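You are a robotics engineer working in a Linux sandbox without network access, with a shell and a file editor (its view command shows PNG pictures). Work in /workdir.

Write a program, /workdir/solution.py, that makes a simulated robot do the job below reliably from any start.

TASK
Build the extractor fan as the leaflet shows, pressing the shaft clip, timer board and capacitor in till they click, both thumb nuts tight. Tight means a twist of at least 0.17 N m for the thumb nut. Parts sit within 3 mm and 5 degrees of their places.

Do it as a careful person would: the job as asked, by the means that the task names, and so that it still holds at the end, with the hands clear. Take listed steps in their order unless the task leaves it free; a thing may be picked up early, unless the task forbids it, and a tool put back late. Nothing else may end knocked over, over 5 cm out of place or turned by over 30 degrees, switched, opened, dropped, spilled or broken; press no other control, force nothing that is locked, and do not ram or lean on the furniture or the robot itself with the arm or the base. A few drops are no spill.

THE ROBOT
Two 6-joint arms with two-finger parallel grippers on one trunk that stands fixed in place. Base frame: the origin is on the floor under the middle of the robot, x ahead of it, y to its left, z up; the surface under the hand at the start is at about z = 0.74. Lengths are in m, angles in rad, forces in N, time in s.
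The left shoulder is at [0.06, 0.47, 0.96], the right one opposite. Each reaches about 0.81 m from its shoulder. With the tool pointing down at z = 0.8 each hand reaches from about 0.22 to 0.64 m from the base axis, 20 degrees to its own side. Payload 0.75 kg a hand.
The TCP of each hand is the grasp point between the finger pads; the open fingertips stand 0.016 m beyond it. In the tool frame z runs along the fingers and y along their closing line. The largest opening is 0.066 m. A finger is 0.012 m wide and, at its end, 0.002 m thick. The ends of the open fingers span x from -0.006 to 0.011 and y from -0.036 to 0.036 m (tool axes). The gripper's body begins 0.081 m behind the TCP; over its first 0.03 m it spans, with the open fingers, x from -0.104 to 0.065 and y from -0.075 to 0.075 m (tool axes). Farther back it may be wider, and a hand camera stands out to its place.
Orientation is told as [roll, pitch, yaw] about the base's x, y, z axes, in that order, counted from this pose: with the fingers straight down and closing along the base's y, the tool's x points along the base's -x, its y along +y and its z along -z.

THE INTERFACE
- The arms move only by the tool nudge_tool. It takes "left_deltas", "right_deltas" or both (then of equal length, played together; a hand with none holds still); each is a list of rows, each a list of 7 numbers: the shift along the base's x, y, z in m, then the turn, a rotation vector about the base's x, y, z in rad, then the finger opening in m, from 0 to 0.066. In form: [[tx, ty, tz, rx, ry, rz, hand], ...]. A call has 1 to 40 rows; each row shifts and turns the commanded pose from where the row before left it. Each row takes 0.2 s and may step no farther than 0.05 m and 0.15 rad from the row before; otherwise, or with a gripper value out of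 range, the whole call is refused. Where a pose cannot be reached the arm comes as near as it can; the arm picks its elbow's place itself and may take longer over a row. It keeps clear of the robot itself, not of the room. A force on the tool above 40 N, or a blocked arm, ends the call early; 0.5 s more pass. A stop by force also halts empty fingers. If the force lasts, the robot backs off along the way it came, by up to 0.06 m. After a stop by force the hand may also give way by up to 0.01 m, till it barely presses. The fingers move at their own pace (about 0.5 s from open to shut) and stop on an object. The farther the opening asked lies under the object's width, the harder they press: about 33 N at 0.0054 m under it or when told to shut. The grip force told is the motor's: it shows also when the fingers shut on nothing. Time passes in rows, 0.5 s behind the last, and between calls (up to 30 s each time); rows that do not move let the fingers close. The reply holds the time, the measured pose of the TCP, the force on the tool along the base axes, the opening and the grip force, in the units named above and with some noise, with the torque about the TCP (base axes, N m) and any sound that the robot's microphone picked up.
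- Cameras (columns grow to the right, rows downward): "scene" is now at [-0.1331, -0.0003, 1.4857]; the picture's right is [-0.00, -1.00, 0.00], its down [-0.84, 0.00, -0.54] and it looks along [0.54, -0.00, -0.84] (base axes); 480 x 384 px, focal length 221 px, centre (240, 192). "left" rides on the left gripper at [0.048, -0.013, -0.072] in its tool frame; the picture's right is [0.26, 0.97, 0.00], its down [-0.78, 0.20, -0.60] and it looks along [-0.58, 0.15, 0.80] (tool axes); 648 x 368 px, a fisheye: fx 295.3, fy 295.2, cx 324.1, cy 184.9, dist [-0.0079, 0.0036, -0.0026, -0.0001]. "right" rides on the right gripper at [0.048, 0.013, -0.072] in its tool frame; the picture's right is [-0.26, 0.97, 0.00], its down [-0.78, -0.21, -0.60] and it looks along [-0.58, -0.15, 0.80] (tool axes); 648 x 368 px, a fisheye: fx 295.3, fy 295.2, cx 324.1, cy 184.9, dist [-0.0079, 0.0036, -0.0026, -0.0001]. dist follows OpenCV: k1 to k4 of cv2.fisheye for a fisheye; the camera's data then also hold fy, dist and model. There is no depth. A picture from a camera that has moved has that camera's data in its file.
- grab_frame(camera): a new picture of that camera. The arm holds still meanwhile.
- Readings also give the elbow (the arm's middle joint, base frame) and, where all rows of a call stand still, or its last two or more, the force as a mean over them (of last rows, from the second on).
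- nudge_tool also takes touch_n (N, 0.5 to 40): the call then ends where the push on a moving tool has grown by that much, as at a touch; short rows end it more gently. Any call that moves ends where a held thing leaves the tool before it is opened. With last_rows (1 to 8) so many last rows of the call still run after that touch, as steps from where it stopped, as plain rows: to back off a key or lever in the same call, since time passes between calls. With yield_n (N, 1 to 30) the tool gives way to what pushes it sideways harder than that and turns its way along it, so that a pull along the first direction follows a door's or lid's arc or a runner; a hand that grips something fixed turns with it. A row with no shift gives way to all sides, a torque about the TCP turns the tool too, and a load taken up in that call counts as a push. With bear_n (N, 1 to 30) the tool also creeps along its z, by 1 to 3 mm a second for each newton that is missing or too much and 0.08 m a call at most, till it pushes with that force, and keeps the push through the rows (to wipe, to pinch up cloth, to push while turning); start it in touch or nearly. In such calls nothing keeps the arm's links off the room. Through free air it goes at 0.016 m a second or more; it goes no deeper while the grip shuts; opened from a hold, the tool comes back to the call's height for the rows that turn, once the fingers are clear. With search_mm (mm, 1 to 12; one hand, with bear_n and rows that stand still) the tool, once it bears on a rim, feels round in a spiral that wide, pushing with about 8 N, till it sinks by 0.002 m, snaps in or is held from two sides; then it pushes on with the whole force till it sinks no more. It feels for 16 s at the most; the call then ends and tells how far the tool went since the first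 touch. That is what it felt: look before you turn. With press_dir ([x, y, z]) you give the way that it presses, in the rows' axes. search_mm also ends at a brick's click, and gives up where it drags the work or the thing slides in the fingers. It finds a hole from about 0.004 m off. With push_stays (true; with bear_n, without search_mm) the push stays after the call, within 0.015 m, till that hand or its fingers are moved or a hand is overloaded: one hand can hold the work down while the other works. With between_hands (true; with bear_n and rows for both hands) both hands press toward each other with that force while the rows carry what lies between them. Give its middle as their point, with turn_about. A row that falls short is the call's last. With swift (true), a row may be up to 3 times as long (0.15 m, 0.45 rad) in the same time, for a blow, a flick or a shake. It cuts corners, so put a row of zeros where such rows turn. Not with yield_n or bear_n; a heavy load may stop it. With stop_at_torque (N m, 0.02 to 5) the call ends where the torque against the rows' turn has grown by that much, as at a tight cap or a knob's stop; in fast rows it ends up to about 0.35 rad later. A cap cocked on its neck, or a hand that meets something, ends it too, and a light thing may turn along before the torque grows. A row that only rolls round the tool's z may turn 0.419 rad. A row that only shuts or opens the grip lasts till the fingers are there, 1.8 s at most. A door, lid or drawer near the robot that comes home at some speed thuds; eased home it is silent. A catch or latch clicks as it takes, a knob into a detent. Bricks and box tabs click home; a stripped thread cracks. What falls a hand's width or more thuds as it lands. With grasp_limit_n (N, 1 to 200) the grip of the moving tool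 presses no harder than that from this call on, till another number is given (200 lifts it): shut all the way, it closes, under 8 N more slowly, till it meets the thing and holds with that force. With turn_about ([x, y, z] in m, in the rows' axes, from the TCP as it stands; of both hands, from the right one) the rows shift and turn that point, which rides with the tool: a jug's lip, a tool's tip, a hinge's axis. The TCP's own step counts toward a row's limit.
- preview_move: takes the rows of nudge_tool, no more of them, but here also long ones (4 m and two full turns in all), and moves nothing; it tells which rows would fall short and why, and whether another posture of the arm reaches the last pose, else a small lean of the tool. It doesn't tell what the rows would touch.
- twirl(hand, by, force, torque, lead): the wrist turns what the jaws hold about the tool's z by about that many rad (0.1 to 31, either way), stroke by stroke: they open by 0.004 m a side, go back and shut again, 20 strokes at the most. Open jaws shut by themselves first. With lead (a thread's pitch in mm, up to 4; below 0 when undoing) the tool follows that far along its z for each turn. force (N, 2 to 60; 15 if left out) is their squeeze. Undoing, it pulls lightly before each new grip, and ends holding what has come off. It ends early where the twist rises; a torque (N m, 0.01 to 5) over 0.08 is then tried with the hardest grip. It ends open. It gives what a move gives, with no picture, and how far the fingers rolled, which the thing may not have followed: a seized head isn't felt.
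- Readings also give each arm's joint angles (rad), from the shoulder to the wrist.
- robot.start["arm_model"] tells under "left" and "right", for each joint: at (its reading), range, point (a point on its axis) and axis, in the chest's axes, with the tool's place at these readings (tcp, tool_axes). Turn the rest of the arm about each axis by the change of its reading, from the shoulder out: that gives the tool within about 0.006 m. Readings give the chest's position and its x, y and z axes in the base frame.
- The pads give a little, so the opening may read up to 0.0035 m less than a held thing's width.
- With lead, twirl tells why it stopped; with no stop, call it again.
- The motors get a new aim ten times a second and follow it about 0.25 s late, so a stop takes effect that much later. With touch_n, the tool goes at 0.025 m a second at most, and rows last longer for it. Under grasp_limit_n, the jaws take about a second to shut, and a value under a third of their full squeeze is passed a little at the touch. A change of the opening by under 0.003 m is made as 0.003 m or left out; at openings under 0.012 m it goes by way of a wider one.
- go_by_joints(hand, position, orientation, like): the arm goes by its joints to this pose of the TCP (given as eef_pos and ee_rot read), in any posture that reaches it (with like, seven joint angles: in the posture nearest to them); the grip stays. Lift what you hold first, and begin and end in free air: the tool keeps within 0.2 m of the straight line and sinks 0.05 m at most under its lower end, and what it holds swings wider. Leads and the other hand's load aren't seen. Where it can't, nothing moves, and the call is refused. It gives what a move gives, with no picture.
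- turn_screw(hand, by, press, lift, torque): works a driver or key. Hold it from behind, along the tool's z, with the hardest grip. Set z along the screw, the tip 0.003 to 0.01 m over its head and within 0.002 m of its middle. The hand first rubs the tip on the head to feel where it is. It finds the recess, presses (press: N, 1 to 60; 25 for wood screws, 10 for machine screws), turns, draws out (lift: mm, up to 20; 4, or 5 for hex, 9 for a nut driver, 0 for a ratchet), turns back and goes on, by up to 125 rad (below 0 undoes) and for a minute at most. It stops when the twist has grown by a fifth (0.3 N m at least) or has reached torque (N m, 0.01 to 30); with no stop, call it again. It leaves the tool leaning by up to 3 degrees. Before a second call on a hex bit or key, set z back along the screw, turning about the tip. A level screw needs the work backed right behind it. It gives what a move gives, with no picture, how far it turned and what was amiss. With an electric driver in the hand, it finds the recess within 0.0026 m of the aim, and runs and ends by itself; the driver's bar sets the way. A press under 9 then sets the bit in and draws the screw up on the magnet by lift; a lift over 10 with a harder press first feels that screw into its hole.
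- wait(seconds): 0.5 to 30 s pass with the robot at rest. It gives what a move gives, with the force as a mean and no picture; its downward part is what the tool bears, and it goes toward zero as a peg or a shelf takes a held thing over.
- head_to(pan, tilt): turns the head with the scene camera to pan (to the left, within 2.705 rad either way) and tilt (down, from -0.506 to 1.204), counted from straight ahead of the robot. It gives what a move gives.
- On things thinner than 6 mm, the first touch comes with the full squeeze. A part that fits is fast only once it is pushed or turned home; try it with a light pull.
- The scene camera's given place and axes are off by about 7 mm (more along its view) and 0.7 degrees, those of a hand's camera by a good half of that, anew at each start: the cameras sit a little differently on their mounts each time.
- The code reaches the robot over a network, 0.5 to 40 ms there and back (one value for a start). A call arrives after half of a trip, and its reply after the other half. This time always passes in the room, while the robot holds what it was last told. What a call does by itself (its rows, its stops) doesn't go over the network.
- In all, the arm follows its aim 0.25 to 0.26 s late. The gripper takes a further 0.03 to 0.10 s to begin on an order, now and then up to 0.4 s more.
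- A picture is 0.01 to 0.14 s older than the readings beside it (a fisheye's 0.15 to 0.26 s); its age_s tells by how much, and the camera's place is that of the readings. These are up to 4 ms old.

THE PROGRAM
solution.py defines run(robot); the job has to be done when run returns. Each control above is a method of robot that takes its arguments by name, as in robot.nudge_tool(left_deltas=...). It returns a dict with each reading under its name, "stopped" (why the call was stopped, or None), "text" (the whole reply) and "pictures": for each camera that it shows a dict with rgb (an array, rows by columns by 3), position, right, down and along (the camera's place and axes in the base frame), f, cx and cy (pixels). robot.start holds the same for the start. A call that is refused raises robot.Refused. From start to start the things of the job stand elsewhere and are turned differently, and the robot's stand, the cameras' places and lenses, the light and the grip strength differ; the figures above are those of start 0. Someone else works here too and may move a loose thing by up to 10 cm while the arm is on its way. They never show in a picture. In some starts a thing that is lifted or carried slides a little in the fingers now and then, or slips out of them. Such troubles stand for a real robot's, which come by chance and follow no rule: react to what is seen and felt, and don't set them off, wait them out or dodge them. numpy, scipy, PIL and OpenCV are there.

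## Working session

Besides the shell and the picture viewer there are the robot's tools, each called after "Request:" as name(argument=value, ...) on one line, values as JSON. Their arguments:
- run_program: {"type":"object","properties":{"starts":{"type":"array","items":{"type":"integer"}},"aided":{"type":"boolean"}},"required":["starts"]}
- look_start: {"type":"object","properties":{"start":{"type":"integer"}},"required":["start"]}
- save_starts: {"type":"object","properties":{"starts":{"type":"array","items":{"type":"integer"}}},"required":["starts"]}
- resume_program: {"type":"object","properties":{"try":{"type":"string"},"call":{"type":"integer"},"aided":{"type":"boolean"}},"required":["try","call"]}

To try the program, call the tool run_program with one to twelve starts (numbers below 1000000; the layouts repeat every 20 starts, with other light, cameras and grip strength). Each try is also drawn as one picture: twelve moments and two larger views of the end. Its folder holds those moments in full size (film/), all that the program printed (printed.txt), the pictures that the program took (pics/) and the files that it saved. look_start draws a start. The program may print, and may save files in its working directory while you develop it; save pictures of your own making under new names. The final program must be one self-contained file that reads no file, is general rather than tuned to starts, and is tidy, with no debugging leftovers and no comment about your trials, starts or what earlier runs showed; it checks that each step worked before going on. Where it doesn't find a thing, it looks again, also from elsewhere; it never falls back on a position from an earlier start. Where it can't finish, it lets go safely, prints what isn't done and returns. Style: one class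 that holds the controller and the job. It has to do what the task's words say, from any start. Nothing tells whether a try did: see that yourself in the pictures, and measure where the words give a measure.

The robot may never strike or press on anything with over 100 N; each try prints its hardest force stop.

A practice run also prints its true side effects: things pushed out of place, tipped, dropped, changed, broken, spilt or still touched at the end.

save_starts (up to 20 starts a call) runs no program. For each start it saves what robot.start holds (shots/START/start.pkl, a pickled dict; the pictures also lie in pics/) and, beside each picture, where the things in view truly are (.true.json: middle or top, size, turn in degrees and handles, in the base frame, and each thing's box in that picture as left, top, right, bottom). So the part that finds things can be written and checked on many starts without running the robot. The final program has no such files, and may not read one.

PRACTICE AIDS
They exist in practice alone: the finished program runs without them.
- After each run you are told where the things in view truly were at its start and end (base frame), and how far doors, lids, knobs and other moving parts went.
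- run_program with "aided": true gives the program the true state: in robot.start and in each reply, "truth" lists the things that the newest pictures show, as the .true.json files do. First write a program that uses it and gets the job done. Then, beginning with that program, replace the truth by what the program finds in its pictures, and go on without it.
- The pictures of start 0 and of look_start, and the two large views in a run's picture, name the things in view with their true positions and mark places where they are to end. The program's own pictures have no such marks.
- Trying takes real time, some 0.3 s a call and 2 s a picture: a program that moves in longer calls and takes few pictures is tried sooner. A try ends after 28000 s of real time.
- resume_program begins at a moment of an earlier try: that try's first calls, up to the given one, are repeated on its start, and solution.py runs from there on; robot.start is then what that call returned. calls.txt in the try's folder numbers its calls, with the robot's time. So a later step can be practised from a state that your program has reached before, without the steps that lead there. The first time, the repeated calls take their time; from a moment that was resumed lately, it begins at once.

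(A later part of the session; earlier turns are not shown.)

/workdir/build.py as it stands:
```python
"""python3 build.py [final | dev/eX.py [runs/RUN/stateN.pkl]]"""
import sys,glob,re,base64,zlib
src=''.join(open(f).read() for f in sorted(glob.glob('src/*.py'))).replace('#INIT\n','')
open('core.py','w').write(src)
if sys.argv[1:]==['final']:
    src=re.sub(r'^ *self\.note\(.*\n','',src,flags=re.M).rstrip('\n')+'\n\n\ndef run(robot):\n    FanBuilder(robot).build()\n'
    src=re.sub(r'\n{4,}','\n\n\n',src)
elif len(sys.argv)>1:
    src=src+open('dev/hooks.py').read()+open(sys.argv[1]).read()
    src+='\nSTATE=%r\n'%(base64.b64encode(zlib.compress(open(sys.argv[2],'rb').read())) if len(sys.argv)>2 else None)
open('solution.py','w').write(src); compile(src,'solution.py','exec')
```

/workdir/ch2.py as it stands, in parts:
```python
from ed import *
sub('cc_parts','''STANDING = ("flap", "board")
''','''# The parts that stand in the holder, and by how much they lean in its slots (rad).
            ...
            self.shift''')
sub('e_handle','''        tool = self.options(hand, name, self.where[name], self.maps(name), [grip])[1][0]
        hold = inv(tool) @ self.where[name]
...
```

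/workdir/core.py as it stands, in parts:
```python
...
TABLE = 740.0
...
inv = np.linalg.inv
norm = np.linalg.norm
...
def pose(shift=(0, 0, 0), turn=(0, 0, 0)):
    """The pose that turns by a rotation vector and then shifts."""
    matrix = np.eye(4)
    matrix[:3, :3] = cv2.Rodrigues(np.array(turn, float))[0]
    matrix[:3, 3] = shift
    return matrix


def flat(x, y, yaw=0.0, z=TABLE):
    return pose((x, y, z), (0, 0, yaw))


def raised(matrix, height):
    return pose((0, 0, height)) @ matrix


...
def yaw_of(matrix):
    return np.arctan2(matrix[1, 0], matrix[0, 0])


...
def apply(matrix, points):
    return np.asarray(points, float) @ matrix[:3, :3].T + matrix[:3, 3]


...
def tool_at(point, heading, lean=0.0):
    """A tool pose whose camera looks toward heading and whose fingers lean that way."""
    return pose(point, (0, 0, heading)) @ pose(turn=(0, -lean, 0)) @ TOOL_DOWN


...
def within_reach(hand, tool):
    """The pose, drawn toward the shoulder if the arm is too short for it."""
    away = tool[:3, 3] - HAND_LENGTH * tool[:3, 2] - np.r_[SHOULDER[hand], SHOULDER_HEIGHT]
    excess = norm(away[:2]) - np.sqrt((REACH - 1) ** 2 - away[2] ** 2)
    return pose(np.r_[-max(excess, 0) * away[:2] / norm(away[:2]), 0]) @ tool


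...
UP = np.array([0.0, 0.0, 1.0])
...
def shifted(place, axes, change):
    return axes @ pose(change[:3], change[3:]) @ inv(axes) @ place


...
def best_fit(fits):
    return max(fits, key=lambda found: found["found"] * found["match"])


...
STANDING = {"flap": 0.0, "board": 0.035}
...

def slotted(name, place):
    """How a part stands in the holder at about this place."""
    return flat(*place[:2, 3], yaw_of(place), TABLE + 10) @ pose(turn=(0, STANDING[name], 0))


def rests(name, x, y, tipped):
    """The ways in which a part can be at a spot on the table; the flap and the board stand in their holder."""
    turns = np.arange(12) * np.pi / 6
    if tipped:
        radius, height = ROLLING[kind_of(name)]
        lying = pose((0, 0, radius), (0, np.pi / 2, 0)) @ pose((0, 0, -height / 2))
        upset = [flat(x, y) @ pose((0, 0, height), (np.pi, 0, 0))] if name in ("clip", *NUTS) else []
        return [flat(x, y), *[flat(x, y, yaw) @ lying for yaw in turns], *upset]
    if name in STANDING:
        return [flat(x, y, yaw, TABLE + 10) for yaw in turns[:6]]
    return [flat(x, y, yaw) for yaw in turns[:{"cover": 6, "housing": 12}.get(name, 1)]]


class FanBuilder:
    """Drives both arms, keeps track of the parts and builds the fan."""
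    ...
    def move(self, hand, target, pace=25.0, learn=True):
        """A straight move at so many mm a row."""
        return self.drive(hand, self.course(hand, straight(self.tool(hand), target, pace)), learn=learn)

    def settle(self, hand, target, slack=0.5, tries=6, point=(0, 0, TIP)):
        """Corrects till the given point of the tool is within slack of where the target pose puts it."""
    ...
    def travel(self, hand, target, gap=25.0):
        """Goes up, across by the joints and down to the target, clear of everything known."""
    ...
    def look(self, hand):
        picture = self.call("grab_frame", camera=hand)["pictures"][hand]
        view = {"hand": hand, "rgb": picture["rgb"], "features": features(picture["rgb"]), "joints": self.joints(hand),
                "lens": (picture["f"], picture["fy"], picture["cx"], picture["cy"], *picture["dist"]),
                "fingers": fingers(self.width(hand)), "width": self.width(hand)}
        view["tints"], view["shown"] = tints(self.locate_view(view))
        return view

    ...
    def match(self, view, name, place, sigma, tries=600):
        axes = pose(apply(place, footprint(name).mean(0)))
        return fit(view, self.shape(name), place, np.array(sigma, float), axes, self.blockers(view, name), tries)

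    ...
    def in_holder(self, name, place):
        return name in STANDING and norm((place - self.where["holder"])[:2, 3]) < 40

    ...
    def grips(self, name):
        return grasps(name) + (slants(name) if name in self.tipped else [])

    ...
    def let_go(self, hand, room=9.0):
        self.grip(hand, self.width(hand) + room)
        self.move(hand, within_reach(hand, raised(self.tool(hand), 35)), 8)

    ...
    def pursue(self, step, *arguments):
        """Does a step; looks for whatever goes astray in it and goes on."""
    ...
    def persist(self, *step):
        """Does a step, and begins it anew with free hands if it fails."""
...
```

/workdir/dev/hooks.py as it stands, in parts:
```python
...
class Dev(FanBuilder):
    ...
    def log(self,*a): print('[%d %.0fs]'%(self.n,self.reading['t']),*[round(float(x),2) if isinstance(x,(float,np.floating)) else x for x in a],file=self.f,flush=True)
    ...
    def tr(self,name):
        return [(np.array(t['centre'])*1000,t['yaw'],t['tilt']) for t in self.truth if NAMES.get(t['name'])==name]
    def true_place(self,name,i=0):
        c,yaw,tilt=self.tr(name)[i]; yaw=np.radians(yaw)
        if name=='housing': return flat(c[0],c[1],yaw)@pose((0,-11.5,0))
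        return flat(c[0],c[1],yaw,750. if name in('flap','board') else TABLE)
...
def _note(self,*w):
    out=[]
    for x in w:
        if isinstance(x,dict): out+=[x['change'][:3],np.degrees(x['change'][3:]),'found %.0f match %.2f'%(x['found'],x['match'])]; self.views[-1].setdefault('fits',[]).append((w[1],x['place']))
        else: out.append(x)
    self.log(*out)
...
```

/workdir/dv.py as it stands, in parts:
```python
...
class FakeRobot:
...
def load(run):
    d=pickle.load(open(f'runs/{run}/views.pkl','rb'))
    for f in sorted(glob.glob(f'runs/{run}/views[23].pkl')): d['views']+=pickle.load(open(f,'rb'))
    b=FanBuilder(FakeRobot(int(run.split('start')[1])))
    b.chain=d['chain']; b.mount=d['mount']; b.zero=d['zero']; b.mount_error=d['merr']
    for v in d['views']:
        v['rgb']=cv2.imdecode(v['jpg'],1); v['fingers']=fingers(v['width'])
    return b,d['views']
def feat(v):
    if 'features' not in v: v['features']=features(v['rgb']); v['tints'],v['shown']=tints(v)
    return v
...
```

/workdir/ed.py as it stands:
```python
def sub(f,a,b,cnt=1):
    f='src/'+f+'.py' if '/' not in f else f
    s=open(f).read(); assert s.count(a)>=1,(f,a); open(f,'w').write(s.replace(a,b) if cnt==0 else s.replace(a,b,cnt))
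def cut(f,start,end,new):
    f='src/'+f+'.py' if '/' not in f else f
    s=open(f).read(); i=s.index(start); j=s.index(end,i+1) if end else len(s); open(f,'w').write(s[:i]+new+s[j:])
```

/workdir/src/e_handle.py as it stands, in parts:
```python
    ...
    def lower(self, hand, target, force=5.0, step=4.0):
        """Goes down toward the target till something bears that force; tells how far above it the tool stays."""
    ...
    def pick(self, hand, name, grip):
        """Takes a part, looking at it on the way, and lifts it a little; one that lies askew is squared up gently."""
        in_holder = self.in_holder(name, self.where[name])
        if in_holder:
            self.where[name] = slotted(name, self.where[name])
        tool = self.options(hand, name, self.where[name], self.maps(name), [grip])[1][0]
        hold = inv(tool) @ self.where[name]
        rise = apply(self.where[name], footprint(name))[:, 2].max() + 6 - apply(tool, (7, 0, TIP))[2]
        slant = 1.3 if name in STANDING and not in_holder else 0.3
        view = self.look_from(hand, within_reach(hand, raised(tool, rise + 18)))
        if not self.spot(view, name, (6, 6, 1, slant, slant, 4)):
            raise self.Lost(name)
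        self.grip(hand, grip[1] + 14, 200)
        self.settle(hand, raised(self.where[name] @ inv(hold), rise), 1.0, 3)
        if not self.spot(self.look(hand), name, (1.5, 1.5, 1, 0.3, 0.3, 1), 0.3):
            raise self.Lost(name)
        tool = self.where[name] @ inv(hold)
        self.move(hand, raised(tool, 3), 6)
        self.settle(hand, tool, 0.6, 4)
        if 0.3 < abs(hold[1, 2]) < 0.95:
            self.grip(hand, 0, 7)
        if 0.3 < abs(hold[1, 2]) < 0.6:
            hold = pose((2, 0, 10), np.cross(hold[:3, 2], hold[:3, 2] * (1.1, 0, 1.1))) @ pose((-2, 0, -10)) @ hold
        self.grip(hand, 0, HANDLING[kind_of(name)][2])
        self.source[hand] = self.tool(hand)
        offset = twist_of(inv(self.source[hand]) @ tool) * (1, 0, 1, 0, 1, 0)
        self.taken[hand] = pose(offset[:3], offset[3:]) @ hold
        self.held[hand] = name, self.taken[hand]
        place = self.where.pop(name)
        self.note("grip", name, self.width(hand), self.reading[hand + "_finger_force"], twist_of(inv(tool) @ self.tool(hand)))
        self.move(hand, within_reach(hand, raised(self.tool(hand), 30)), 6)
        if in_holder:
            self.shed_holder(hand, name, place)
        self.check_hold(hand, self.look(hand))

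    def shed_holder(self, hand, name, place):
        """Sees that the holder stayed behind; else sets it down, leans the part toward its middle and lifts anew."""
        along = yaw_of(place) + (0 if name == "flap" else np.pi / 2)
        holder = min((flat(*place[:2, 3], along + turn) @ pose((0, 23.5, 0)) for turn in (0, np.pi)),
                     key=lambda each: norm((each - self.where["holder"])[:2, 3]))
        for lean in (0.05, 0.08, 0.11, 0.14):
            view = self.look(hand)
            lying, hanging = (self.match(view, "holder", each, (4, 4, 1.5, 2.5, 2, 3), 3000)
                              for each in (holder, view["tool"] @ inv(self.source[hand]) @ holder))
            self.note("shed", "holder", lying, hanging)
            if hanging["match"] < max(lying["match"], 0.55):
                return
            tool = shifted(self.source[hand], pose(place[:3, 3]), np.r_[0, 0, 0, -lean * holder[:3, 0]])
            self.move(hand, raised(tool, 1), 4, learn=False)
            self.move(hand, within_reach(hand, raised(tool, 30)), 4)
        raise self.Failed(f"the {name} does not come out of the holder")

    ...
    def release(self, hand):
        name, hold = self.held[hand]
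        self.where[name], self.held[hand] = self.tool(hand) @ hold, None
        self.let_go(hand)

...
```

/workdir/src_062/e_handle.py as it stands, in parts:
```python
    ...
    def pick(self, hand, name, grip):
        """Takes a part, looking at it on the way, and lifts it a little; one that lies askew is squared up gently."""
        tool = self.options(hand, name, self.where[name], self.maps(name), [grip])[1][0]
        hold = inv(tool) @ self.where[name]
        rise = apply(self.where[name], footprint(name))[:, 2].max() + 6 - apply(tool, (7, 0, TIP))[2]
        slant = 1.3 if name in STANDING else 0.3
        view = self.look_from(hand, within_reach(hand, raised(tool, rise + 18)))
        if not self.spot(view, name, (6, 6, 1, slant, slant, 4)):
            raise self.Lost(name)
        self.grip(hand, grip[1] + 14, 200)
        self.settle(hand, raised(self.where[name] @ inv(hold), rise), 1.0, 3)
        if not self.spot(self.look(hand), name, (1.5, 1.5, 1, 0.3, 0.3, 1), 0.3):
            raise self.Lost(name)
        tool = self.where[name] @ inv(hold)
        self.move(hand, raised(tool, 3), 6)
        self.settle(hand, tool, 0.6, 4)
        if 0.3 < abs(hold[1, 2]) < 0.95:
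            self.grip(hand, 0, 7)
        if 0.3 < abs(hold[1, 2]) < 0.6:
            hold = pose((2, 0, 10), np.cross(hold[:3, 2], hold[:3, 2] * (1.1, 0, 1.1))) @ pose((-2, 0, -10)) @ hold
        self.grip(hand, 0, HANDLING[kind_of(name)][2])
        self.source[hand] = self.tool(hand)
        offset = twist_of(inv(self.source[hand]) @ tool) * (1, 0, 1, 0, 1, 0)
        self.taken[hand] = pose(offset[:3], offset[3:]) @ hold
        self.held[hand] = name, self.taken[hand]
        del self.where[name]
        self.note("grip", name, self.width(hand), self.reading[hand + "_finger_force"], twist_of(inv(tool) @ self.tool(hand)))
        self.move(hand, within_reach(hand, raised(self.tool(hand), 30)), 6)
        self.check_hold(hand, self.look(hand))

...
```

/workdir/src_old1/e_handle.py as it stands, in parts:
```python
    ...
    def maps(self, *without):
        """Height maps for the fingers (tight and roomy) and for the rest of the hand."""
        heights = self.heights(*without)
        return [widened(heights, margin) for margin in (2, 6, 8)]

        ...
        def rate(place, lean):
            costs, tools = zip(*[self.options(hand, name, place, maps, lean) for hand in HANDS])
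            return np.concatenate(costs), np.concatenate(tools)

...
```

```bash
cd /workdir; cat > ch3.py <<'E'
from ed import *
cut('cc_parts','def slotted(name, place):','def rests(','''def slotted(name, place):
    """How a part stands loosely in the holder if its top is where this place has it."""
    top = apply(place, (0, 0, 55))
    return flat(*top[:2], yaw_of(place), top[2]) @ pose(turn=(0, STANDING[name], 0)) @ pose((0, 0, -55))


''')
sub('e_handle','slant = 1.3 if name in STANDING and not in_holder else 0.3','slant = 1.3 if name in STANDING else 0.3')
sub('e_handle','''        tool = self.where[name] @ inv(hold)
        self.move(hand, raised(tool, 3), 6)
''','''        tool = (slotted(name, self.where[name]) if in_holder else self.where[name]) @ inv(hold)
        self.move(hand, raised(tool, 3), 6)
''')
sub('e_handle','''        place = self.where.pop(name)
''','''        del self.where[name]
''')
sub('e_handle','self.shed_holder(hand, name, place)\n        self.check','self.shed_holder(hand, name, tool @ hold)\n        self.check')
sub('e_handle','self.move(hand, raised(tool, 1), 4, learn=False)','self.lower(hand, tool)')
E
PYTHONPATH=. python3 ch3.py; grep -n "def pick" -A54 src/e_handle.py
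cat > dev/e80.py <<'E'
def experiment(b):
    """takes flap and board with the hand leaning away from the holder's middle"""
    b.persist(b.find_parts)
    orig=slotted; G=globals(); count=[0]
    def note(*w):
        _note(b,*w)
        if w[0]=='shed': b.log('   TRUE holder',b.tr('holder'))
    b.note=note
    def take(name,lean,off):
        count[0]=0
        def wrong(n,place):
            P=orig(n,place); count[0]+=1
            if lean is None or count[0]==1: return P
            nrm=P[:3,1 if n=='flap' else 0]*(1,1,0); d=nrm*np.sign(nrm@(b.where['holder']-P)[:3,3])
            return shifted(P,pose(apply(P,(0,0,50))),np.r_[off*d,(np.radians(lean)-STANDING[n])*np.cross(UP,d)])
        G['slotted']=wrong; b.log('===== take',name,lean,off)
        c=b.rate(name,b.where[name],b.maps(name)).reshape(2,-1)[1]
        try: b.pick('right',name,b.grips(name)[c.argmin()])
        finally: G['slotted']=orig
    def back(name):
        "truth-aided return into the slot"
        b.look('right'); H=b.true_place('holder'); v=b.look('right'); H=b.match(v,'holder',H,(4,4,1,.3,.3,2))['place']; b.where['holder']=H=flat(*H[:2,3],yaw_of(H))
        P=H@pose((0,24,10),(0,0,-np.pi/2)); T=P@inv(b.held['right'][1])
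        b.settle('right',raised(T,22),0.4,5,b.held['right'][1][:3,3])
        for dy in (0,1,-1,2,-2):
            S=pose(H[:3,1]*dy)@T; b.settle('right',raised(S,19),0.5,3,b.held['right'][1][:3,3]); g=b.lower('right',S,4,5); b.log('back',dy,g)
            if g<3: break
        b.release('right'); b.where[name]=P
    b.pursue(take,'flap',-7,0); b.travel('right',tool_at((330,-420,800),0)); b.release('right'); b.where.pop('flap'); b.fitted.append('flap')
    for lean,off in ((-4,2),(-5,0),(-7,0),(-4,-2),(-9,1)):
        take('board',lean,off); back('board')
E
python3 build.py dev/e80.py
```

```text
123:    def pick(self, hand, name, grip):
124-        """Takes a part, looking at it on the way, and lifts it a little; one that lies askew is squared up gently."""
125-        in_holder = self.in_holder(name, self.where[name])
126-        if in_holder:
127-            self.where[name] = slotted(name, self.where[name])
128-        tool = self.options(hand, name, self.where[name], self.maps(name), [grip])[1][0]
129-        hold = inv(tool) @ self.where[name]
130-        rise = apply(self.where[name], footprint(name))[:, 2].max() + 6 - apply(tool, (7, 0, TIP))[2]
131-        slant = 1.3 if name in STANDING else 0.3
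132-        view = self.look_from(hand, within_reach(hand, raised(tool, rise + 18)))
133-        if not self.spot(view, name, (6, 6, 1, slant, slant, 4)):
134-            raise self.Lost(name)
135-        self.grip(hand, grip[1] + 14, 200)
136-        self.settle(hand, raised(self.where[name] @ inv(hold), rise), 1.0, 3)
137-        if not self.spot(self.look(hand), name, (1.5, 1.5, 1, 0.3, 0.3, 1), 0.3):
138-            raise self.Lost(name)
139-        tool = (slotted(name, self.where[name]) if in_holder else self.where[name]) @ inv(hold)
140-        self.move(hand, raised(tool, 3), 6)
141-        self.settle(hand, tool, 0.6, 4)
142-        if 0.3 < abs(hold[1, 2]) < 0.95:
143-            self.grip(hand, 0, 7)
144-        if 0.3 < abs(hold[1, 2]) < 0.6:
145-            hold = pose((2, 0, 10), np.cross(hold[:3, 2], hold[:3, 2] * (1.1, 0, 1.1))) @ pose((-2, 0, -10)) @ hold
146-        self.grip(hand, 0, HANDLING[kind_of(name)][2])
147-        self.source[hand] = self.tool(hand)
148-        offset = twist_of(inv(self.source[hand]) @ tool) * (1, 0, 1, 0, 1, 0)
149-        self.taken[hand] = pose(offset[:3], offset[3:]) @ hold
150-        self.held[hand] = name, self.taken[hand]
151-        del self.where[name]
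152-        self.note("grip", name, self.width(hand), self.reading[hand + "_finger_force"], twist_of(inv(tool) @ self.tool(hand)))
153-        self.move(hand, within_reach(hand, raised(self.tool(hand), 30)), 6)
154-        if in_holder:
155-            self.shed_holder(hand, name, tool @ hold)
156-        self.check_hold(hand, self.look(hand))
157-
158-    def shed_holder(self, hand, name, place):
159-        """Sees that the holder stayed behind; else sets it down, leans the part toward its middle and lifts anew."""
160-        along = yaw_of(place) + (0 if name == "flap" else np.pi / 2)
161-        holder = min((flat(*place[:2, 3], along + turn) @ pose((0, 23.5, 0)) for turn in (0, np.pi)),
162-                     key=lambda each: norm((each - self.where["holder"])[:2, 3]))
163-        for lean in (0.05, 0.08, 0.11, 0.14):
164-            view = self.look(hand)
165-            lying, hanging = (self.match(view, "holder", each, (4, 4, 1.5, 2.5, 2, 3), 3000)
166-                              for each in (holder, view["tool"] @ inv(self.source[hand]) @ holder))
167-            self.note("shed", "holder", lying, hanging)
168-            if hanging["match"] < max(lying["match"], 0.55):
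169-                return
170-            tool = shifted(self.source[hand], pose(place[:3, 3]), np.r_[0, 0, 0, -lean * holder[:3, 0]])
171-            self.lower(hand, tool)
172-            self.move(hand, within_reach(hand, raised(tool, 30)), 4)
173-        raise self.Failed(f"the {name} does not come out of the holder")
174-
175-    def let_go(self, hand, room=9.0):
176-        self.grip(hand, self.width(hand) + room)
177-        self.move(hand, within_reach(hand, raised(self.tool(hand), 35)), 8)
```

Request:
run_program(starts=[2009,1000,1003,1005], aided=true)

```text
start 2009: the program ran to its end; ended at 430 s after 279 calls; force stops 0; side effects: none; picture: runs/064_start2009/film.png
truly, at the start (base frame, m): fan housing middle [0.549, 0.06, 0.782], turned -93.0 degrees; draught flap middle [0.492, -0.111, 0.781], turned -97.0 degrees; rubber motor mount middle [0.377, 0.158, 0.748], turned -21.0 degrees; fan motor middle [0.346, 0.273, 0.763], turned 63.0 degrees; blue impeller middle [0.332, 0.399, 0.75], turned -13.0 degrees; grey inlet ring middle [0.6, 0.423, 0.747], turned 115.0 degrees; round lint filter middle [0.37, -0.05, 0.747], turned 127.0 degrees; grille cover middle [0.701, -0.212, 0.76], turned 156.0 degrees; red shaft clip middle [0.536, 0.279, 0.746], turned -71.0 degrees; timer board middle [0.533, -0.116, 0.779], turned 173.0 degrees; capacitor middle [0.521, -0.339, 0.752], turned -31.0 degrees; thumb nut middle [0.348, 0.068, 0.747], turned 84.0 degrees; thumb nut middle [0.432, 0.357, 0.747], turned 178.0 degrees; small slotted holder middle [0.514, -0.114, 0.756], turned -97.0 degrees
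truly, at the end (base frame, m): fan housing middle [0.549, 0.06, 0.782], turned -93.0 degrees; draught flap middle [0.321, -0.421, 0.771], turned 179.0 degrees; rubber motor mount middle [0.377, 0.158, 0.748], turned -21.0 degrees; grey inlet ring middle [0.6, 0.423, 0.747], turned 115.0 degrees; round lint filter middle [0.37, -0.05, 0.747], turned 127.0 degrees; grille cover middle [0.701, -0.212, 0.76], turned 156.0 degrees; timer board middle [0.495, -0.137, 0.779], turned 169.0 degrees; capacitor middle [0.521, -0.339, 0.752], turned -31.0 degrees; thumb nut middle [0.348, 0.068, 0.747], turned 84.0 degrees; small slotted holder middle [0.476, -0.138, 0.756], turned -101.0 degrees

start 1000: the program ran to its end; ended at 359 s after 225 calls; force stops 0; side effects: none; picture: runs/064_start1000/film.png
truly, at the start (base frame, m): fan housing middle [0.628, 0.126, 0.782], turned 81.0 degrees; draught flap middle [0.514, -0.051, 0.781], turned -96.0 degrees; rubber motor mount middle [0.423, 0.221, 0.748], turned -94.0 degrees; fan motor middle [0.38, 0.08, 0.763], turned 76.0 degrees; blue impeller middle [0.449, 0.456, 0.75], turned -55.0 degrees; grey inlet ring middle [0.617, 0.58, 0.747], turned -163.0 degrees; round lint filter middle [0.344, -0.171, 0.747], turned 98.0 degrees; grille cover middle [0.612, -0.231, 0.76], turned -12.0 degrees; red shaft clip middle [0.434, 0.374, 0.746], turned -164.0 degrees; timer board middle [0.555, -0.055, 0.779], turned 174.0 degrees; capacitor middle [0.43, -0.06, 0.752], turned 105.0 degrees; thumb nut middle [0.507, 0.338, 0.747], turned -108.0 degrees; thumb nut middle [0.453, 0.126, 0.747], turned 91.0 degrees; small slotted holder middle [0.536, -0.053, 0.756], turned -96.0 degrees
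truly, at the end (base frame, m): fan housing middle [0.628, 0.126, 0.782], turned 81.0 degrees; draught flap middle [0.294, -0.419, 0.771], turned -179.0 degrees; rubber motor mount middle [0.423, 0.221, 0.748], turned -94.0 degrees; fan motor middle [0.38, 0.08, 0.763], turned 76.0 degrees; blue impeller middle [0.449, 0.456, 0.75], turned -55.0 degrees; grey inlet ring middle [0.617, 0.58, 0.747], turned -163.0 degrees; round lint filter middle [0.344, -0.171, 0.747], turned 98.0 degrees; grille cover middle [0.612, -0.231, 0.76], turned -12.0 degrees; red shaft clip middle [0.434, 0.374, 0.746], turned -164.0 degrees; timer board middle [0.509, -0.031, 0.765], turned 177.0 degrees; capacitor middle [0.43, -0.06, 0.752], turned 105.0 degrees; thumb nut middle [0.507, 0.338, 0.747], turned -108.0 degrees; thumb nut middle [0.453, 0.126, 0.747], turned 91.0 degrees; small slotted holder middle [0.517, -0.047, 0.756], turned -93.0 degrees; leaflet middle [0.844, 0.164, 0.873], turned -91.0 degrees
EXC ff); back('board')
    ~~~~^^^^^^^^^^^^^^^^^^
  File "solution.py", line 2192, in take
    try: b.pick('right',name,b.grips(name)[c.argmin()])
         ~~~~~~^^^^^^^^^^^^^^^^^^^^^^^^^^^^^^^^^^^^^^^^
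  File "solution.py", line 1635, in pick
    raise self.Lost(name)
<run_path>.FanBuilder.Lost: board

start 1003: the program ran to its end; ended at 412 s after 262 calls; force stops 0; side effects: none; picture: runs/064_start1003/film.png
truly, at the start (base frame, m): fan housing middle [0.544, 0.019, 0.782], turned 1.0 degrees; draught flap middle [0.443, -0.133, 0.781], turned -110.0 degrees; rubber motor mount middle [0.649, 0.166, 0.748], turned 73.0 degrees; fan motor middle [0.428, 0.225, 0.763], turned -176.0 degrees; blue impeller middle [0.475, 0.511, 0.75], turned 50.0 degrees; grey inlet ring middle [0.708, 0.339, 0.747], turned -125.0 degrees; round lint filter middle [0.271, -0.177, 0.747], turned -128.0 degrees; grille cover middle [0.558, -0.356, 0.76], turned -76.0 degrees; red shaft clip middle [0.312, 0.255, 0.746], turned -174.0 degrees; timer board middle [0.483, -0.147, 0.779], turned 160.0 degrees; capacitor middle [0.312, -0.318, 0.752], turned -105.0 degrees; thumb nut middle [0.49, 0.174, 0.747], turned 31.0 degrees; thumb nut middle [0.546, 0.326, 0.747], turned -94.0 degrees; small slotted holder middle [0.465, -0.14, 0.756], turned -110.0 degrees
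truly, at the end (base frame, m): fan housing middle [0.544, 0.019, 0.782], turned 1.0 degrees; draught flap middle [0.333, -0.419, 0.771], turned -180.0 degrees; rubber motor mount middle [0.649, 0.166, 0.748], turned 73.0 degrees; fan motor middle [0.428, 0.225, 0.763], turned -176.0 degrees; blue impeller middle [0.475, 0.511, 0.75], turned 50.0 degrees; grey inlet ring middle [0.708, 0.339, 0.747], turned -125.0 degrees; round lint filter middle [0.271, -0.177, 0.747], turned -128.0 degrees; grille cover middle [0.558, -0.356, 0.76], turned -76.0 degrees; red shaft clip middle [0.312, 0.255, 0.746], turned -174.0 degrees; timer board middle [0.464, -0.117, 0.779], turned 160.0 degrees; capacitor middle [0.312, -0.318, 0.752], turned -105.0 degrees; thumb nut middle [0.49, 0.174, 0.747], turned 31.0 degrees; small slotted holder middle [0.447, -0.109, 0.756], turned -110.0 degrees

start 1005: the program ran to its end; ended at 368 s after 210 calls; force stops 0; side effects: none; picture: runs/064_start1005/film.png
truly, at the start (base frame, m): fan housing middle [0.514, 0.131, 0.782], turned -83.0 degrees; draught flap middle [0.402, -0.097, 0.781], turned -110.0 degrees; rubber motor mount middle [0.67, 0.155, 0.748], turned 138.0 degrees; fan motor middle [0.421, 0.298, 0.763], turned -83.0 degrees; blue impeller middle [0.362, 0.473, 0.75], turned -32.0 degrees; grey inlet ring middle [0.691, 0.418, 0.747], turned 93.0 degrees; round lint filter middle [0.304, -0.238, 0.747], turned -105.0 degrees; grille cover middle [0.621, -0.087, 0.76], turned 95.0 degrees; red shaft clip middle [0.385, 0.099, 0.746], turned -160.0 degrees; timer board middle [0.441, -0.112, 0.779], turned 160.0 degrees; capacitor middle [0.44, -0.306, 0.752], turned 49.0 degrees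; thumb nut middle [0.453, -0.012, 0.747], turned -68.0 degrees; thumb nut middle [0.672, 0.222, 0.747], turned -43.0 degrees; small slotted holder middle [0.424, -0.105, 0.756], turned -110.0 degrees
truly, at the end (base frame, m): fan housing middle [0.514, 0.131, 0.782], turned -83.0 degrees; draught flap middle [0.329, -0.447, 0.741], turned -180.0 degrees; rubber motor mount middle [0.67, 0.155, 0.748], turned 138.0 degrees; fan motor middle [0.421, 0.298, 0.763], turned -83.0 degrees; blue impeller middle [0.362, 0.473, 0.75], turned -32.0 degrees; grey inlet ring middle [0.691, 0.418, 0.747], turned 93.0 degrees; round lint filter middle [0.304, -0.238, 0.747], turned -105.0 degrees; grille cover middle [0.621, -0.087, 0.76], turned 95.0 degrees; red shaft clip middle [0.385, 0.099, 0.746], turned -160.0 degrees; timer board middle [0.412, -0.088, 0.765], turned 160.0 degrees; capacitor middle [0.44, -0.306, 0.752], turned 49.0 degrees; thumb nut middle [0.453, -0.012, 0.747], turned -68.0 degrees; thumb nut middle [0.672, 0.222, 0.747], turned -43.0 degrees; small slotted holder middle [0.41, -0.106, 0.756], turned -110.0 degrees
EXC ff); back('board')
    ~~~~^^^^^^^^^^^^^^^^^^
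  File "solution.py", line 2192, in take
    try: b.pick('right',name,b.grips(name)[c.argmin()])
         ~~~~~~^^^^^^^^^^^^^^^^^^^^^^^^^^^^^^^^^^^^^^^^
  File "solution.py", line 1635, in pick
    raise self.Lost(name)
<run_path>.FanBuilder.Lost: board
```

```bash
cd /workdir; for d in runs/064_*; do echo $d; sed -n '/===== take/,$p' $d/out.txt | grep -E "take|shed|TRUE|!!|LOST|back |Error|Failed|Lost" | sed -E 's/shed holder.*found ([0-9]+) match ([0-9.]+) (\[.*\]) found/lying \2 hang \3/' | cut -c1-130 | head -40; done
```

```text
runs/064_start1000
[62 154s] ===== take flap -7 0
[77 174s] lying 0.81 hang [-1.32  4.72  2.52] [-0.21 -3.04 -0.19] 36 match 0.47
[77 174s]    TRUE holder [(array([542., -47., 756.]), -95.0, 0)]
[81 183s] ===== take board -4 2
[95 201s] lying 0.10 hang [-1.26 -1.58 -0.33] [-1.19  1.07  2.2 ] 20 match 0.39
[95 201s]    TRUE holder [(array([536., -47., 779.]), -94.0, 11)]
[109 216s] back 0 11.59
[114 223s] back 1 12.08
[122 234s] back -1 0.17
[124 237s] ===== take board -5 0
[140 255s] lying 0.73 hang [-5.49  0.35 -0.16] [-0.13  0.25  1.1 ] 13 match 0.26
[140 255s]    TRUE holder [(array([527., -33., 756.]), -94.0, 0)]
[154 269s] back 0 20.0
[158 274s] back 1 19.33
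[166 286s] back -1 6.69
[172 294s] back 2 6.23
[179 304s] back -2 6.95
[181 308s] ===== take board -7 0
[197 326s] lying 0.17 hang [0.44 0.08 0.03] [ 0.02 -0.04  0.14] 2 match 0.03
[197 326s]    TRUE holder [(array([519., -36., 774.]), -92.0, 27)]
[210 339s] back 0 10.16
[215 346s] back 1 10.06
[220 353s] back -1 -1.18
[222 356s] ===== take board -4 -2
[225 359s] Traceback (most recent call last):
    take('board',lean,off); back('board')
  File "solution.py", line 2192, in take
    raise self.Lost(name)
<run_path>.FanBuilder.Lost: board
runs/064_start1003
[60 135s] ===== take flap -7 0
[75 184s] lying 0.85 hang [-3.42  4.57  0.8 ] [-1.17 -1.09  0.65] 59 match 0.82
[75 184s]    TRUE holder [(array([ 469., -135.,  756.]), -108.0, 0)]
[79 193s] ===== take board -4 2
[92 210s] lying 0.54 hang [ 3.27 12.64 -0.35] [-0.7  -0.03 -2.32] 26 match 0.41
[92 210s]    TRUE holder [(array([ 462., -134.,  778.]), -108.0, 6)]
[108 228s] back 0 -0.28
[110 231s] ===== take board -5 0
[124 247s] lying 0.84 hang [-2.46 12.44  0.03] [0.12 0.13 0.41] 27 match 0.42
[124 247s]    TRUE holder [(array([ 463., -118.,  756.]), -107.0, 0)]
[137 260s] back 0 12.38
[144 270s] back 1 -0.44
[146 274s] ===== take board -7 0
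[160 289s] lying 0.30 hang [-5.39  2.41 -0.06] [0.1  0.17 0.67] 12 match 0.21
[160 289s]    TRUE holder [(array([ 456., -117.,  776.]), -105.0, 26)]
[175 304s] back 0 13.25
[179 309s] back 1 13.22
[184 317s] back -1 0.14
[186 320s] ===== take board -4 -2
[199 334s] lying 0.47 hang [-2.83 -6.92  0.02] [0.61 0.16 0.39] 47 match 0.87
[199 334s]    TRUE holder [(array([ 449., -117.,  785.]), -107.0, 2)]
[208 348s] lying 0.88 hang [-3.85  0.7  -0.11] [ 0.54  0.05 -3.57] 20 match 0.46
[208 348s]    TRUE holder [(array([ 453., -112.,  756.]), -111.0, 0)]
[225 368s] back 0 0.28
[227 371s] ===== take board -9 1
[243 389s] lying 0.64 hang [ 0.15  0.27 -0.  ] [-0.05 -0.01  0.01] 29 match 0.59
[243 389s]    TRUE holder [(array([ 446., -110.,  788.]), -110.0, 7)]
[260 409s] back 0 -0.5
runs/064_start1005
[66 189s] ===== take flap -7 0
[81 209s] lying 0.86 hang [-2.42  4.92 -0.02] [ 0.11 -0.11  0.06] 39 match 0.69
[81 209s]    TRUE holder [(array([ 427., -103.,  756.]), -110.0, 0)]
[85 218s] ===== take board -4 2
[100 237s] lying 0.99 hang [-5.45  0.35 -0.26] [-0.02  0.27 -0.32] 15 match 0.28
[100 237s]    TRUE holder [(array([ 420., -104.,  756.]), -110.0, 0)]
[117 256s] back 0 -0.25
[119 260s] ===== take board -5 0
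[133 275s] lying 0.37 hang [-1.08  7.57 -0.74] [-2.02 -0.28 -0.23] 28 match 0.50
[133 275s]    TRUE holder [(array([ 413., -102.,  769.]), -110.0, 20)]
[146 288s] back 0 12.75
[156 303s] back 1 -0.16
[158 306s] ===== take board -7 0
[172 321s] lying 0.38 hang [-0.59  1.16  0.27] [ 0.16  0.14 -0.29] 17 match 0.26
[172 321s]    TRUE holder [(array([409., -98., 773.]), -109.0, 25)]
[185 334s] back 0 11.29
[190 341s] back 1 11.31
[194 347s] back -1 11.31
[200 355s] back 2 10.41
[205 362s] back -2 11.42
[207 365s] ===== take board -4 -2
[210 368s] Traceback (most recent call last):
    take('board',lean,off); back('board')
  File "solution.py", line 2192, in take
    raise self.Lost(name)
<run_path>.FanBuilder.Lost: board
runs/064_start2009
[64 163s] ===== take flap -7 0
[78 182s] lying 0.78 hang [-0.17  3.32 -0.05] [ 0.22 -0.05 -0.3 ] 44 match 0.60
[78 182s]    TRUE holder [(array([ 520., -114.,  766.]), -96.0, 16)]
[82 190s] ===== take board -4 2
[97 210s] lying 0.85 hang [-6.63 -6.51 -0.88] [-1.53 -0.07 -0.61] 31 match 0.54
[97 210s]    TRUE holder [(array([ 512., -108.,  756.]), -97.0, 0)]
[112 227s] back 0 -0.36
[114 230s] ===== take board -5 0
[128 246s] lying 0.47 hang [-1.99  5.91  0.73] [ 1.46  0.51 -0.43] 9 match 0.15
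[128 246s]    TRUE holder [(array([ 504., -108.,  770.]), -98.0, 19)]
[137 254s] back 0 12.53
[144 264s] back 1 12.73
[150 273s] back -1 12.94
[160 288s] back 2 -0.23
[162 291s] ===== take board -7 0
[176 307s] lying 0.64 hang [-0.07  0.13 -0.18] [ 0.09  1.01 -0.19] 29 match 0.49
[176 307s]    TRUE holder [(array([ 495., -115.,  781.]), -100.0, 5)]
[192 325s] back 0 -0.85
[194 328s] ===== take board -4 -2
[207 342s] lying 0.95 hang [-5.1   1.42 -0.02] [ 0.2   0.17 -0.5 ] 17 match 0.29
[207 342s]    TRUE holder [(array([ 490., -128.,  756.]), -101.0, 0)]
[225 362s] back 0 0.84
[227 366s] ===== take board -9 1
[243 384s] lying 0.46 hang [-2.31 -5.16  0.07] [-0.16  0.12  2.79] 20 match 0.35
[243 384s]    TRUE holder [(array([ 479., -128.,  777.]), -99.0, 25)]
[256 397s] back 0 10.91
[260 402s] back 1 10.68
[265 409s] back -1 11.02
[271 417s] back 2 10.84
[277 426s] back -2 11.07
```

```bash
cd /workdir; cat > t113.py <<'E'
from dv import *
import os,time
L=[]
for run in sorted(os.listdir('runs')):
    if run[:3]!='064': continue
    b,V=load(run)
    for i,v in enumerate(V):
        h=v['held'][v['hand']]
        if h and h[0] in STANDING and not V[i-1]['held'][v['hand']]: L.append((run,h[0],V[i-2:i+1]))
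L+=pickle.load(open('lifts.pkl','rb')); b=FanBuilder(FakeRobot(0)); neg=[]; t0=time.process_time()
for run,name,vs in L:
    v=vs[2]; v['rgb']=cv2.imdecode(v['jpg'],1); feat(v); b.where=v['where']; b.held=v['held']; b.fitted=v['fitted']
    P=slotted(name,dict(vs[1]['fits'])[name])
    if not b.in_holder(name,P): continue
    yaw=yaw_of(P)+(np.pi/2 if name=='board' else 0)
    S=min((flat(*P[:2,3],yaw+t,TABLE+10) for t in (0,np.pi)),key=lambda p:-p[:2,1]@(b.where['holder']-P)[:2,3])
    C=v['tool']@v['held'][v['hand']][1]@inv(P)@S
    f=b.match(v,'holder',S@pose((0,23.5,-10)),(5,5,1,1,1,3),3000)
    gs=[b.match(v,'holder',C@pose(turn=(-a,0,0))@pose((0,23.5,-10-s)),(3,2,2.5,4,2,2),1500) for a,s in ((0.05,0),(0.15,6),(0.3,9),(0.45,10))]
    g=best_fit(gs); t=[t for t in v['truth'] if 'holder' in t['name']][0]
    if run[:3]=='064': print(run,name,t['centre'][2],t['tilt'],'lying %.0f %.2f'%(f['found'],f['match']),'hang %.0f %.2f'%(g['found'],g['match']),np.array([x['match'] for x in gs]))
    else: neg.append((f['match'],g['match']))
neg=np.array(neg); print(len(neg),np.sort(neg[:,0])[:6],np.sort(neg[:,1])[-6:],np.sort(neg[:,0]-neg[:,1])[:6],(time.process_time()-t0)/len(L))
E
python3 t113.py
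```

```text
064_start1000 flap 0.756 0 lying 35 0.83 hang 35 0.78 [0.5  0.78 0.4  0.4 ]
064_start1000 board 0.779 11 lying 5 0.13 hang 20 0.39 [0.39 0.26 0.23 0.32]
064_start1000 board 0.756 0 lying 33 0.78 hang 18 0.43 [0.26 0.31 0.43 0.43]
064_start1000 board 0.774 27 lying 4 0.09 hang 6 0.16 [0.03 0.05 0.16 0.07]
064_start1003 flap 0.756 0 lying 50 0.85 hang 60 0.82 [0.82 0.76 0.83 0.86]
064_start1003 board 0.778 6 lying 35 0.54 hang 27 0.56 [0.3  0.56 0.33 0.3 ]
064_start1003 board 0.756 0 lying 56 0.83 hang 26 0.44 [0.12 0.42 0.35 0.44]
064_start1003 board 0.776 26 lying 19 0.32 hang 14 0.23 [0.23 0.14 0.19 0.23]
064_start1003 board 0.785 2 lying 28 0.47 hang 36 0.59 [0.66 0.48 0.59 0.51]
064_start1003 board 0.788 7 lying 43 0.63 hang 44 0.91 [0.91 0.65 0.66 0.67]
064_start1005 flap 0.756 0 lying 53 0.86 hang 49 0.84 [0.72 0.7  0.84 0.8 ]
064_start1005 board 0.756 0 lying 56 0.98 hang 38 0.68 [0.28 0.4  0.51 0.68]
064_start1005 board 0.769 20 lying 32 0.43 hang 35 0.51 [0.43 0.51 0.14 0.14]
064_start1005 board 0.773 25 lying 19 0.25 hang 23 0.31 [0.26 0.27 0.28 0.31]
064_start2009 flap 0.766 16 lying 48 0.78 hang 46 0.80 [0.6  0.66 0.8  0.8 ]
064_start2009 board 0.756 0 lying 62 0.92 hang 37 0.66 [0.41 0.56 0.38 0.66]
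064_start2009 board 0.77 19 lying 28 0.48 hang 20 0.35 [0.18 0.34 0.35 0.26]
064_start2009 board 0.781 5 lying 37 0.61 hang 50 0.85 [0.85 0.65 0.59 0.56]
064_start2009 board 0.756 0 lying 49 0.95 hang 30 0.51 [0.29 0.29 0.51 0.38]
064_start2009 board 0.777 25 lying 29 0.46 hang 17 0.28 [0.22 0.25 0.27 0.28]
67 [0.68 0.78 0.79 0.8  0.81 0.82] [0.86 0.87 0.87 0.87 0.89 0.89] [-0.09  0.02  0.03  0.04  0.04  0.05] 0.6478731221428572
```

```bash
cd /workdir; cat > ch4.py <<'E'
from ed import *
cut('e_handle','    def shed_holder(','    def let_go(','''    def shed_holder(self, hand, name, place):
        """Unless the holder is seen to have stayed behind: sets it down, leans toward its middle and lifts anew."""
        along = yaw_of(place) + (0 if name == "flap" else np.pi / 2)
        holder = min((flat(*place[:2, 3], along + turn) @ pose((0, 23.5, 0)) for turn in (0, np.pi)),
                     key=lambda each: norm((each - self.where["holder"])[:2, 3]))
        for lean in (0.05, 0.09):
            found = self.match(self.look(hand), "holder", holder, (5, 5, 1.5, 2, 2, 3), 3000)
            self.note("shed", "holder", found)
            if found["match"] > 0.7:
                return
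            tool = shifted(self.source[hand], pose(place[:3, 3]), np.r_[0, 0, 0, -lean * holder[:3, 0]])
            self.lower(hand, tool)
            self.move(hand, within_reach(hand, raised(tool, 30)), 4)

''')
sub('dev/e80.py',"""    b.pursue(take,'flap',-7,0);""","""    m=b.match; doubt=[0]
    def match(view,name,place,sigma,tries=600):
        f=m(view,name,place,sigma,tries)
        if name=='holder' and tries==3000 and doubt[0]: doubt[0]-=1; f['match']-=1
        return f
    b.match=match; doubt[0]=1
    b.pursue(take,'flap',None,0);""")
sub('dev/e80.py',"""    for lean,off in ((-4,2),(-5,0),(-7,0),(-4,-2),(-9,1)):
        take('board',lean,off); back('board')""","""    doubt[0]=1
    for lean,off in ((None,0),(-4,2),(-5,0),(-3.5,0)):
        take('board',lean,off); b.log('   TRUE end',b.tr('holder')); back('board')""")
E
PYTHONPATH=. python3 ch4.py; python3 build.py dev/e80.py
```

```text
(no output)
```

Request:
run_program(starts=[2009,1000,1003,1005], aided=true)

```text
start 2009: the program ran to its end; ended at 385 s after 241 calls; force stops 0; side effects: none; picture: runs/065_start2009/film.png
truly, at the start (base frame, m): fan housing middle [0.549, 0.06, 0.782], turned -93.0 degrees; draught flap middle [0.492, -0.111, 0.781], turned -97.0 degrees; rubber motor mount middle [0.377, 0.158, 0.748], turned -21.0 degrees; fan motor middle [0.346, 0.273, 0.763], turned 63.0 degrees; blue impeller middle [0.332, 0.399, 0.75], turned -13.0 degrees; grey inlet ring middle [0.6, 0.423, 0.747], turned 115.0 degrees; round lint filter middle [0.37, -0.05, 0.747], turned 127.0 degrees; grille cover middle [0.701, -0.212, 0.76], turned 156.0 degrees; red shaft clip middle [0.536, 0.279, 0.746], turned -71.0 degrees; timer board middle [0.533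, -0.116, 0.779], turned 173.0 degrees; capacitor middle [0.521, -0.339, 0.752], turned -31.0 degrees; thumb nut middle [0.348, 0.068, 0.747], turned 84.0 degrees; thumb nut middle [0.432, 0.357, 0.747], turned 178.0 degrees; small slotted holder middle [0.514, -0.114, 0.756], turned -97.0 degrees
truly, at the end (base frame, m): fan housing middle [0.549, 0.06, 0.782], turned -93.0 degrees; draught flap middle [0.321, -0.424, 0.771], turned 180.0 degrees; rubber motor mount middle [0.377, 0.158, 0.748], turned -21.0 degrees; grey inlet ring middle [0.6, 0.423, 0.747], turned 115.0 degrees; round lint filter middle [0.37, -0.05, 0.747], turned 127.0 degrees; grille cover middle [0.701, -0.212, 0.76], turned 156.0 degrees; timer board middle [0.517, -0.101, 0.779], turned 174.0 degrees; capacitor middle [0.521, -0.339, 0.752], turned -31.0 degrees; thumb nut middle [0.348, 0.068, 0.747], turned 84.0 degrees; small slotted holder middle [0.498, -0.098, 0.756], turned -96.0 degrees

start 1000: the program ran to its end; ended at 493 s after 326 calls; force stops 0; side effects: none; picture: runs/065_start1000/film.png
truly, at the start (base frame, m): fan housing middle [0.628, 0.126, 0.782], turned 81.0 degrees; draught flap middle [0.514, -0.051, 0.781], turned -96.0 degrees; rubber motor mount middle [0.423, 0.221, 0.748], turned -94.0 degrees; fan motor middle [0.38, 0.08, 0.763], turned 76.0 degrees; blue impeller middle [0.449, 0.456, 0.75], turned -55.0 degrees; grey inlet ring middle [0.617, 0.58, 0.747], turned -163.0 degrees; round lint filter middle [0.344, -0.171, 0.747], turned 98.0 degrees; grille cover middle [0.612, -0.231, 0.76], turned -12.0 degrees; red shaft clip middle [0.434, 0.374, 0.746], turned -164.0 degrees; timer board middle [0.555, -0.055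, 0.779], turned 174.0 degrees; capacitor middle [0.43, -0.06, 0.752], turned 105.0 degrees; thumb nut middle [0.507, 0.338, 0.747], turned -108.0 degrees; thumb nut middle [0.453, 0.126, 0.747], turned 91.0 degrees; small slotted holder middle [0.536, -0.053, 0.756], turned -96.0 degrees
truly, at the end (base frame, m): fan housing middle [0.628, 0.126, 0.782], turned 81.0 degrees; draught flap middle [0.294, -0.422, 0.771], turned -179.0 degrees; rubber motor mount middle [0.423, 0.221, 0.748], turned -94.0 degrees; fan motor middle [0.38, 0.08, 0.763], turned 76.0 degrees; blue impeller middle [0.449, 0.456, 0.75], turned -55.0 degrees; grey inlet ring middle [0.617, 0.58, 0.747], turned -163.0 degrees; round lint filter middle [0.344, -0.171, 0.747], turned 98.0 degrees; grille cover middle [0.612, -0.231, 0.76], turned -12.0 degrees; timer board middle [0.527, -0.065, 0.779], turned 176.0 degrees; capacitor middle [0.43, -0.06, 0.752], turned 105.0 degrees; thumb nut middle [0.453, 0.126, 0.747], turned 91.0 degrees; small slotted holder middle [0.509, -0.063, 0.756], turned -94.0 degrees; leaflet middle [0.844, 0.164, 0.873], turned -91.0 degrees

start 1003: the program ran to its end; ended at 418 s after 259 calls; force stops 0; side effects: none; picture: runs/065_start1003/film.png
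truly, at the start (base frame, m): fan housing middle [0.544, 0.019, 0.782], turned 1.0 degrees; draught flap middle [0.443, -0.133, 0.781], turned -110.0 degrees; rubber motor mount middle [0.649, 0.166, 0.748], turned 73.0 degrees; fan motor middle [0.428, 0.225, 0.763], turned -176.0 degrees; blue impeller middle [0.475, 0.511, 0.75], turned 50.0 degrees; grey inlet ring middle [0.708, 0.339, 0.747], turned -125.0 degrees; round lint filter middle [0.271, -0.177, 0.747], turned -128.0 degrees; grille cover middle [0.558, -0.356, 0.76], turned -76.0 degrees; red shaft clip middle [0.312, 0.255, 0.746], turned -174.0 degrees; timer board middle [0.483, -0.147, 0.779], turned 160.0 degrees; capacitor middle [0.312, -0.318, 0.752], turned -105.0 degrees; thumb nut middle [0.49, 0.174, 0.747], turned 31.0 degrees; thumb nut middle [0.546, 0.326, 0.747], turned -94.0 degrees; small slotted holder middle [0.465, -0.14, 0.756], turned -110.0 degrees
truly, at the end (base frame, m): fan housing middle [0.544, 0.019, 0.782], turned 1.0 degrees; draught flap middle [0.33, -0.421, 0.771], turned -179.0 degrees; rubber motor mount middle [0.649, 0.166, 0.748], turned 73.0 degrees; fan motor middle [0.428, 0.225, 0.763], turned -176.0 degrees; blue impeller middle [0.475, 0.511, 0.75], turned 50.0 degrees; grey inlet ring middle [0.708, 0.339, 0.747], turned -125.0 degrees; round lint filter middle [0.271, -0.177, 0.747], turned -128.0 degrees; grille cover middle [0.558, -0.356, 0.76], turned -76.0 degrees; timer board middle [0.458, -0.145, 0.779], turned 164.0 degrees; capacitor middle [0.312, -0.318, 0.752], turned -105.0 degrees; thumb nut middle [0.49, 0.174, 0.747], turned 31.0 degrees; small slotted holder middle [0.44, -0.139, 0.756], turned -106.0 degrees

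start 1005: the program ran to its end; ended at 428 s after 254 calls; force stops 0; side effects: none; picture: runs/065_start1005/film.png
truly, at the start (base frame, m): fan housing middle [0.514, 0.131, 0.782], turned -83.0 degrees; draught flap middle [0.402, -0.097, 0.781], turned -110.0 degrees; rubber motor mount middle [0.67, 0.155, 0.748], turned 138.0 degrees; fan motor middle [0.421, 0.298, 0.763], turned -83.0 degrees; blue impeller middle [0.362, 0.473, 0.75], turned -32.0 degrees; grey inlet ring middle [0.691, 0.418, 0.747], turned 93.0 degrees; round lint filter middle [0.304, -0.238, 0.747], turned -105.0 degrees; grille cover middle [0.621, -0.087, 0.76], turned 95.0 degrees; red shaft clip middle [0.385, 0.099, 0.746], turned -160.0 degrees; timer board middle [0.441, -0.112, 0.779], turned 160.0 degrees; capacitor middle [0.44, -0.306, 0.752], turned 49.0 degrees; thumb nut middle [0.453, -0.012, 0.747], turned -68.0 degrees; thumb nut middle [0.672, 0.222, 0.747], turned -43.0 degrees; small slotted holder middle [0.424, -0.105, 0.756], turned -110.0 degrees
truly, at the end (base frame, m): fan housing middle [0.514, 0.131, 0.782], turned -83.0 degrees; draught flap middle [0.333, -0.416, 0.771], turned -180.0 degrees; rubber motor mount middle [0.67, 0.155, 0.748], turned 138.0 degrees; fan motor middle [0.421, 0.298, 0.763], turned -83.0 degrees; blue impeller middle [0.362, 0.473, 0.75], turned -32.0 degrees; grey inlet ring middle [0.691, 0.418, 0.747], turned 93.0 degrees; round lint filter middle [0.304, -0.238, 0.747], turned -105.0 degrees; grille cover middle [0.621, -0.087, 0.76], turned 95.0 degrees; red shaft clip middle [0.385, 0.099, 0.746], turned -160.0 degrees; timer board middle [0.423, -0.112, 0.779], turned 160.0 degrees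; capacitor middle [0.44, -0.306, 0.752], turned 49.0 degrees; thumb nut middle [0.453, -0.012, 0.747], turned -68.0 degrees; thumb nut middle [0.672, 0.222, 0.747], turned -43.0 degrees; small slotted holder middle [0.406, -0.105, 0.756], turned -110.0 degrees
```

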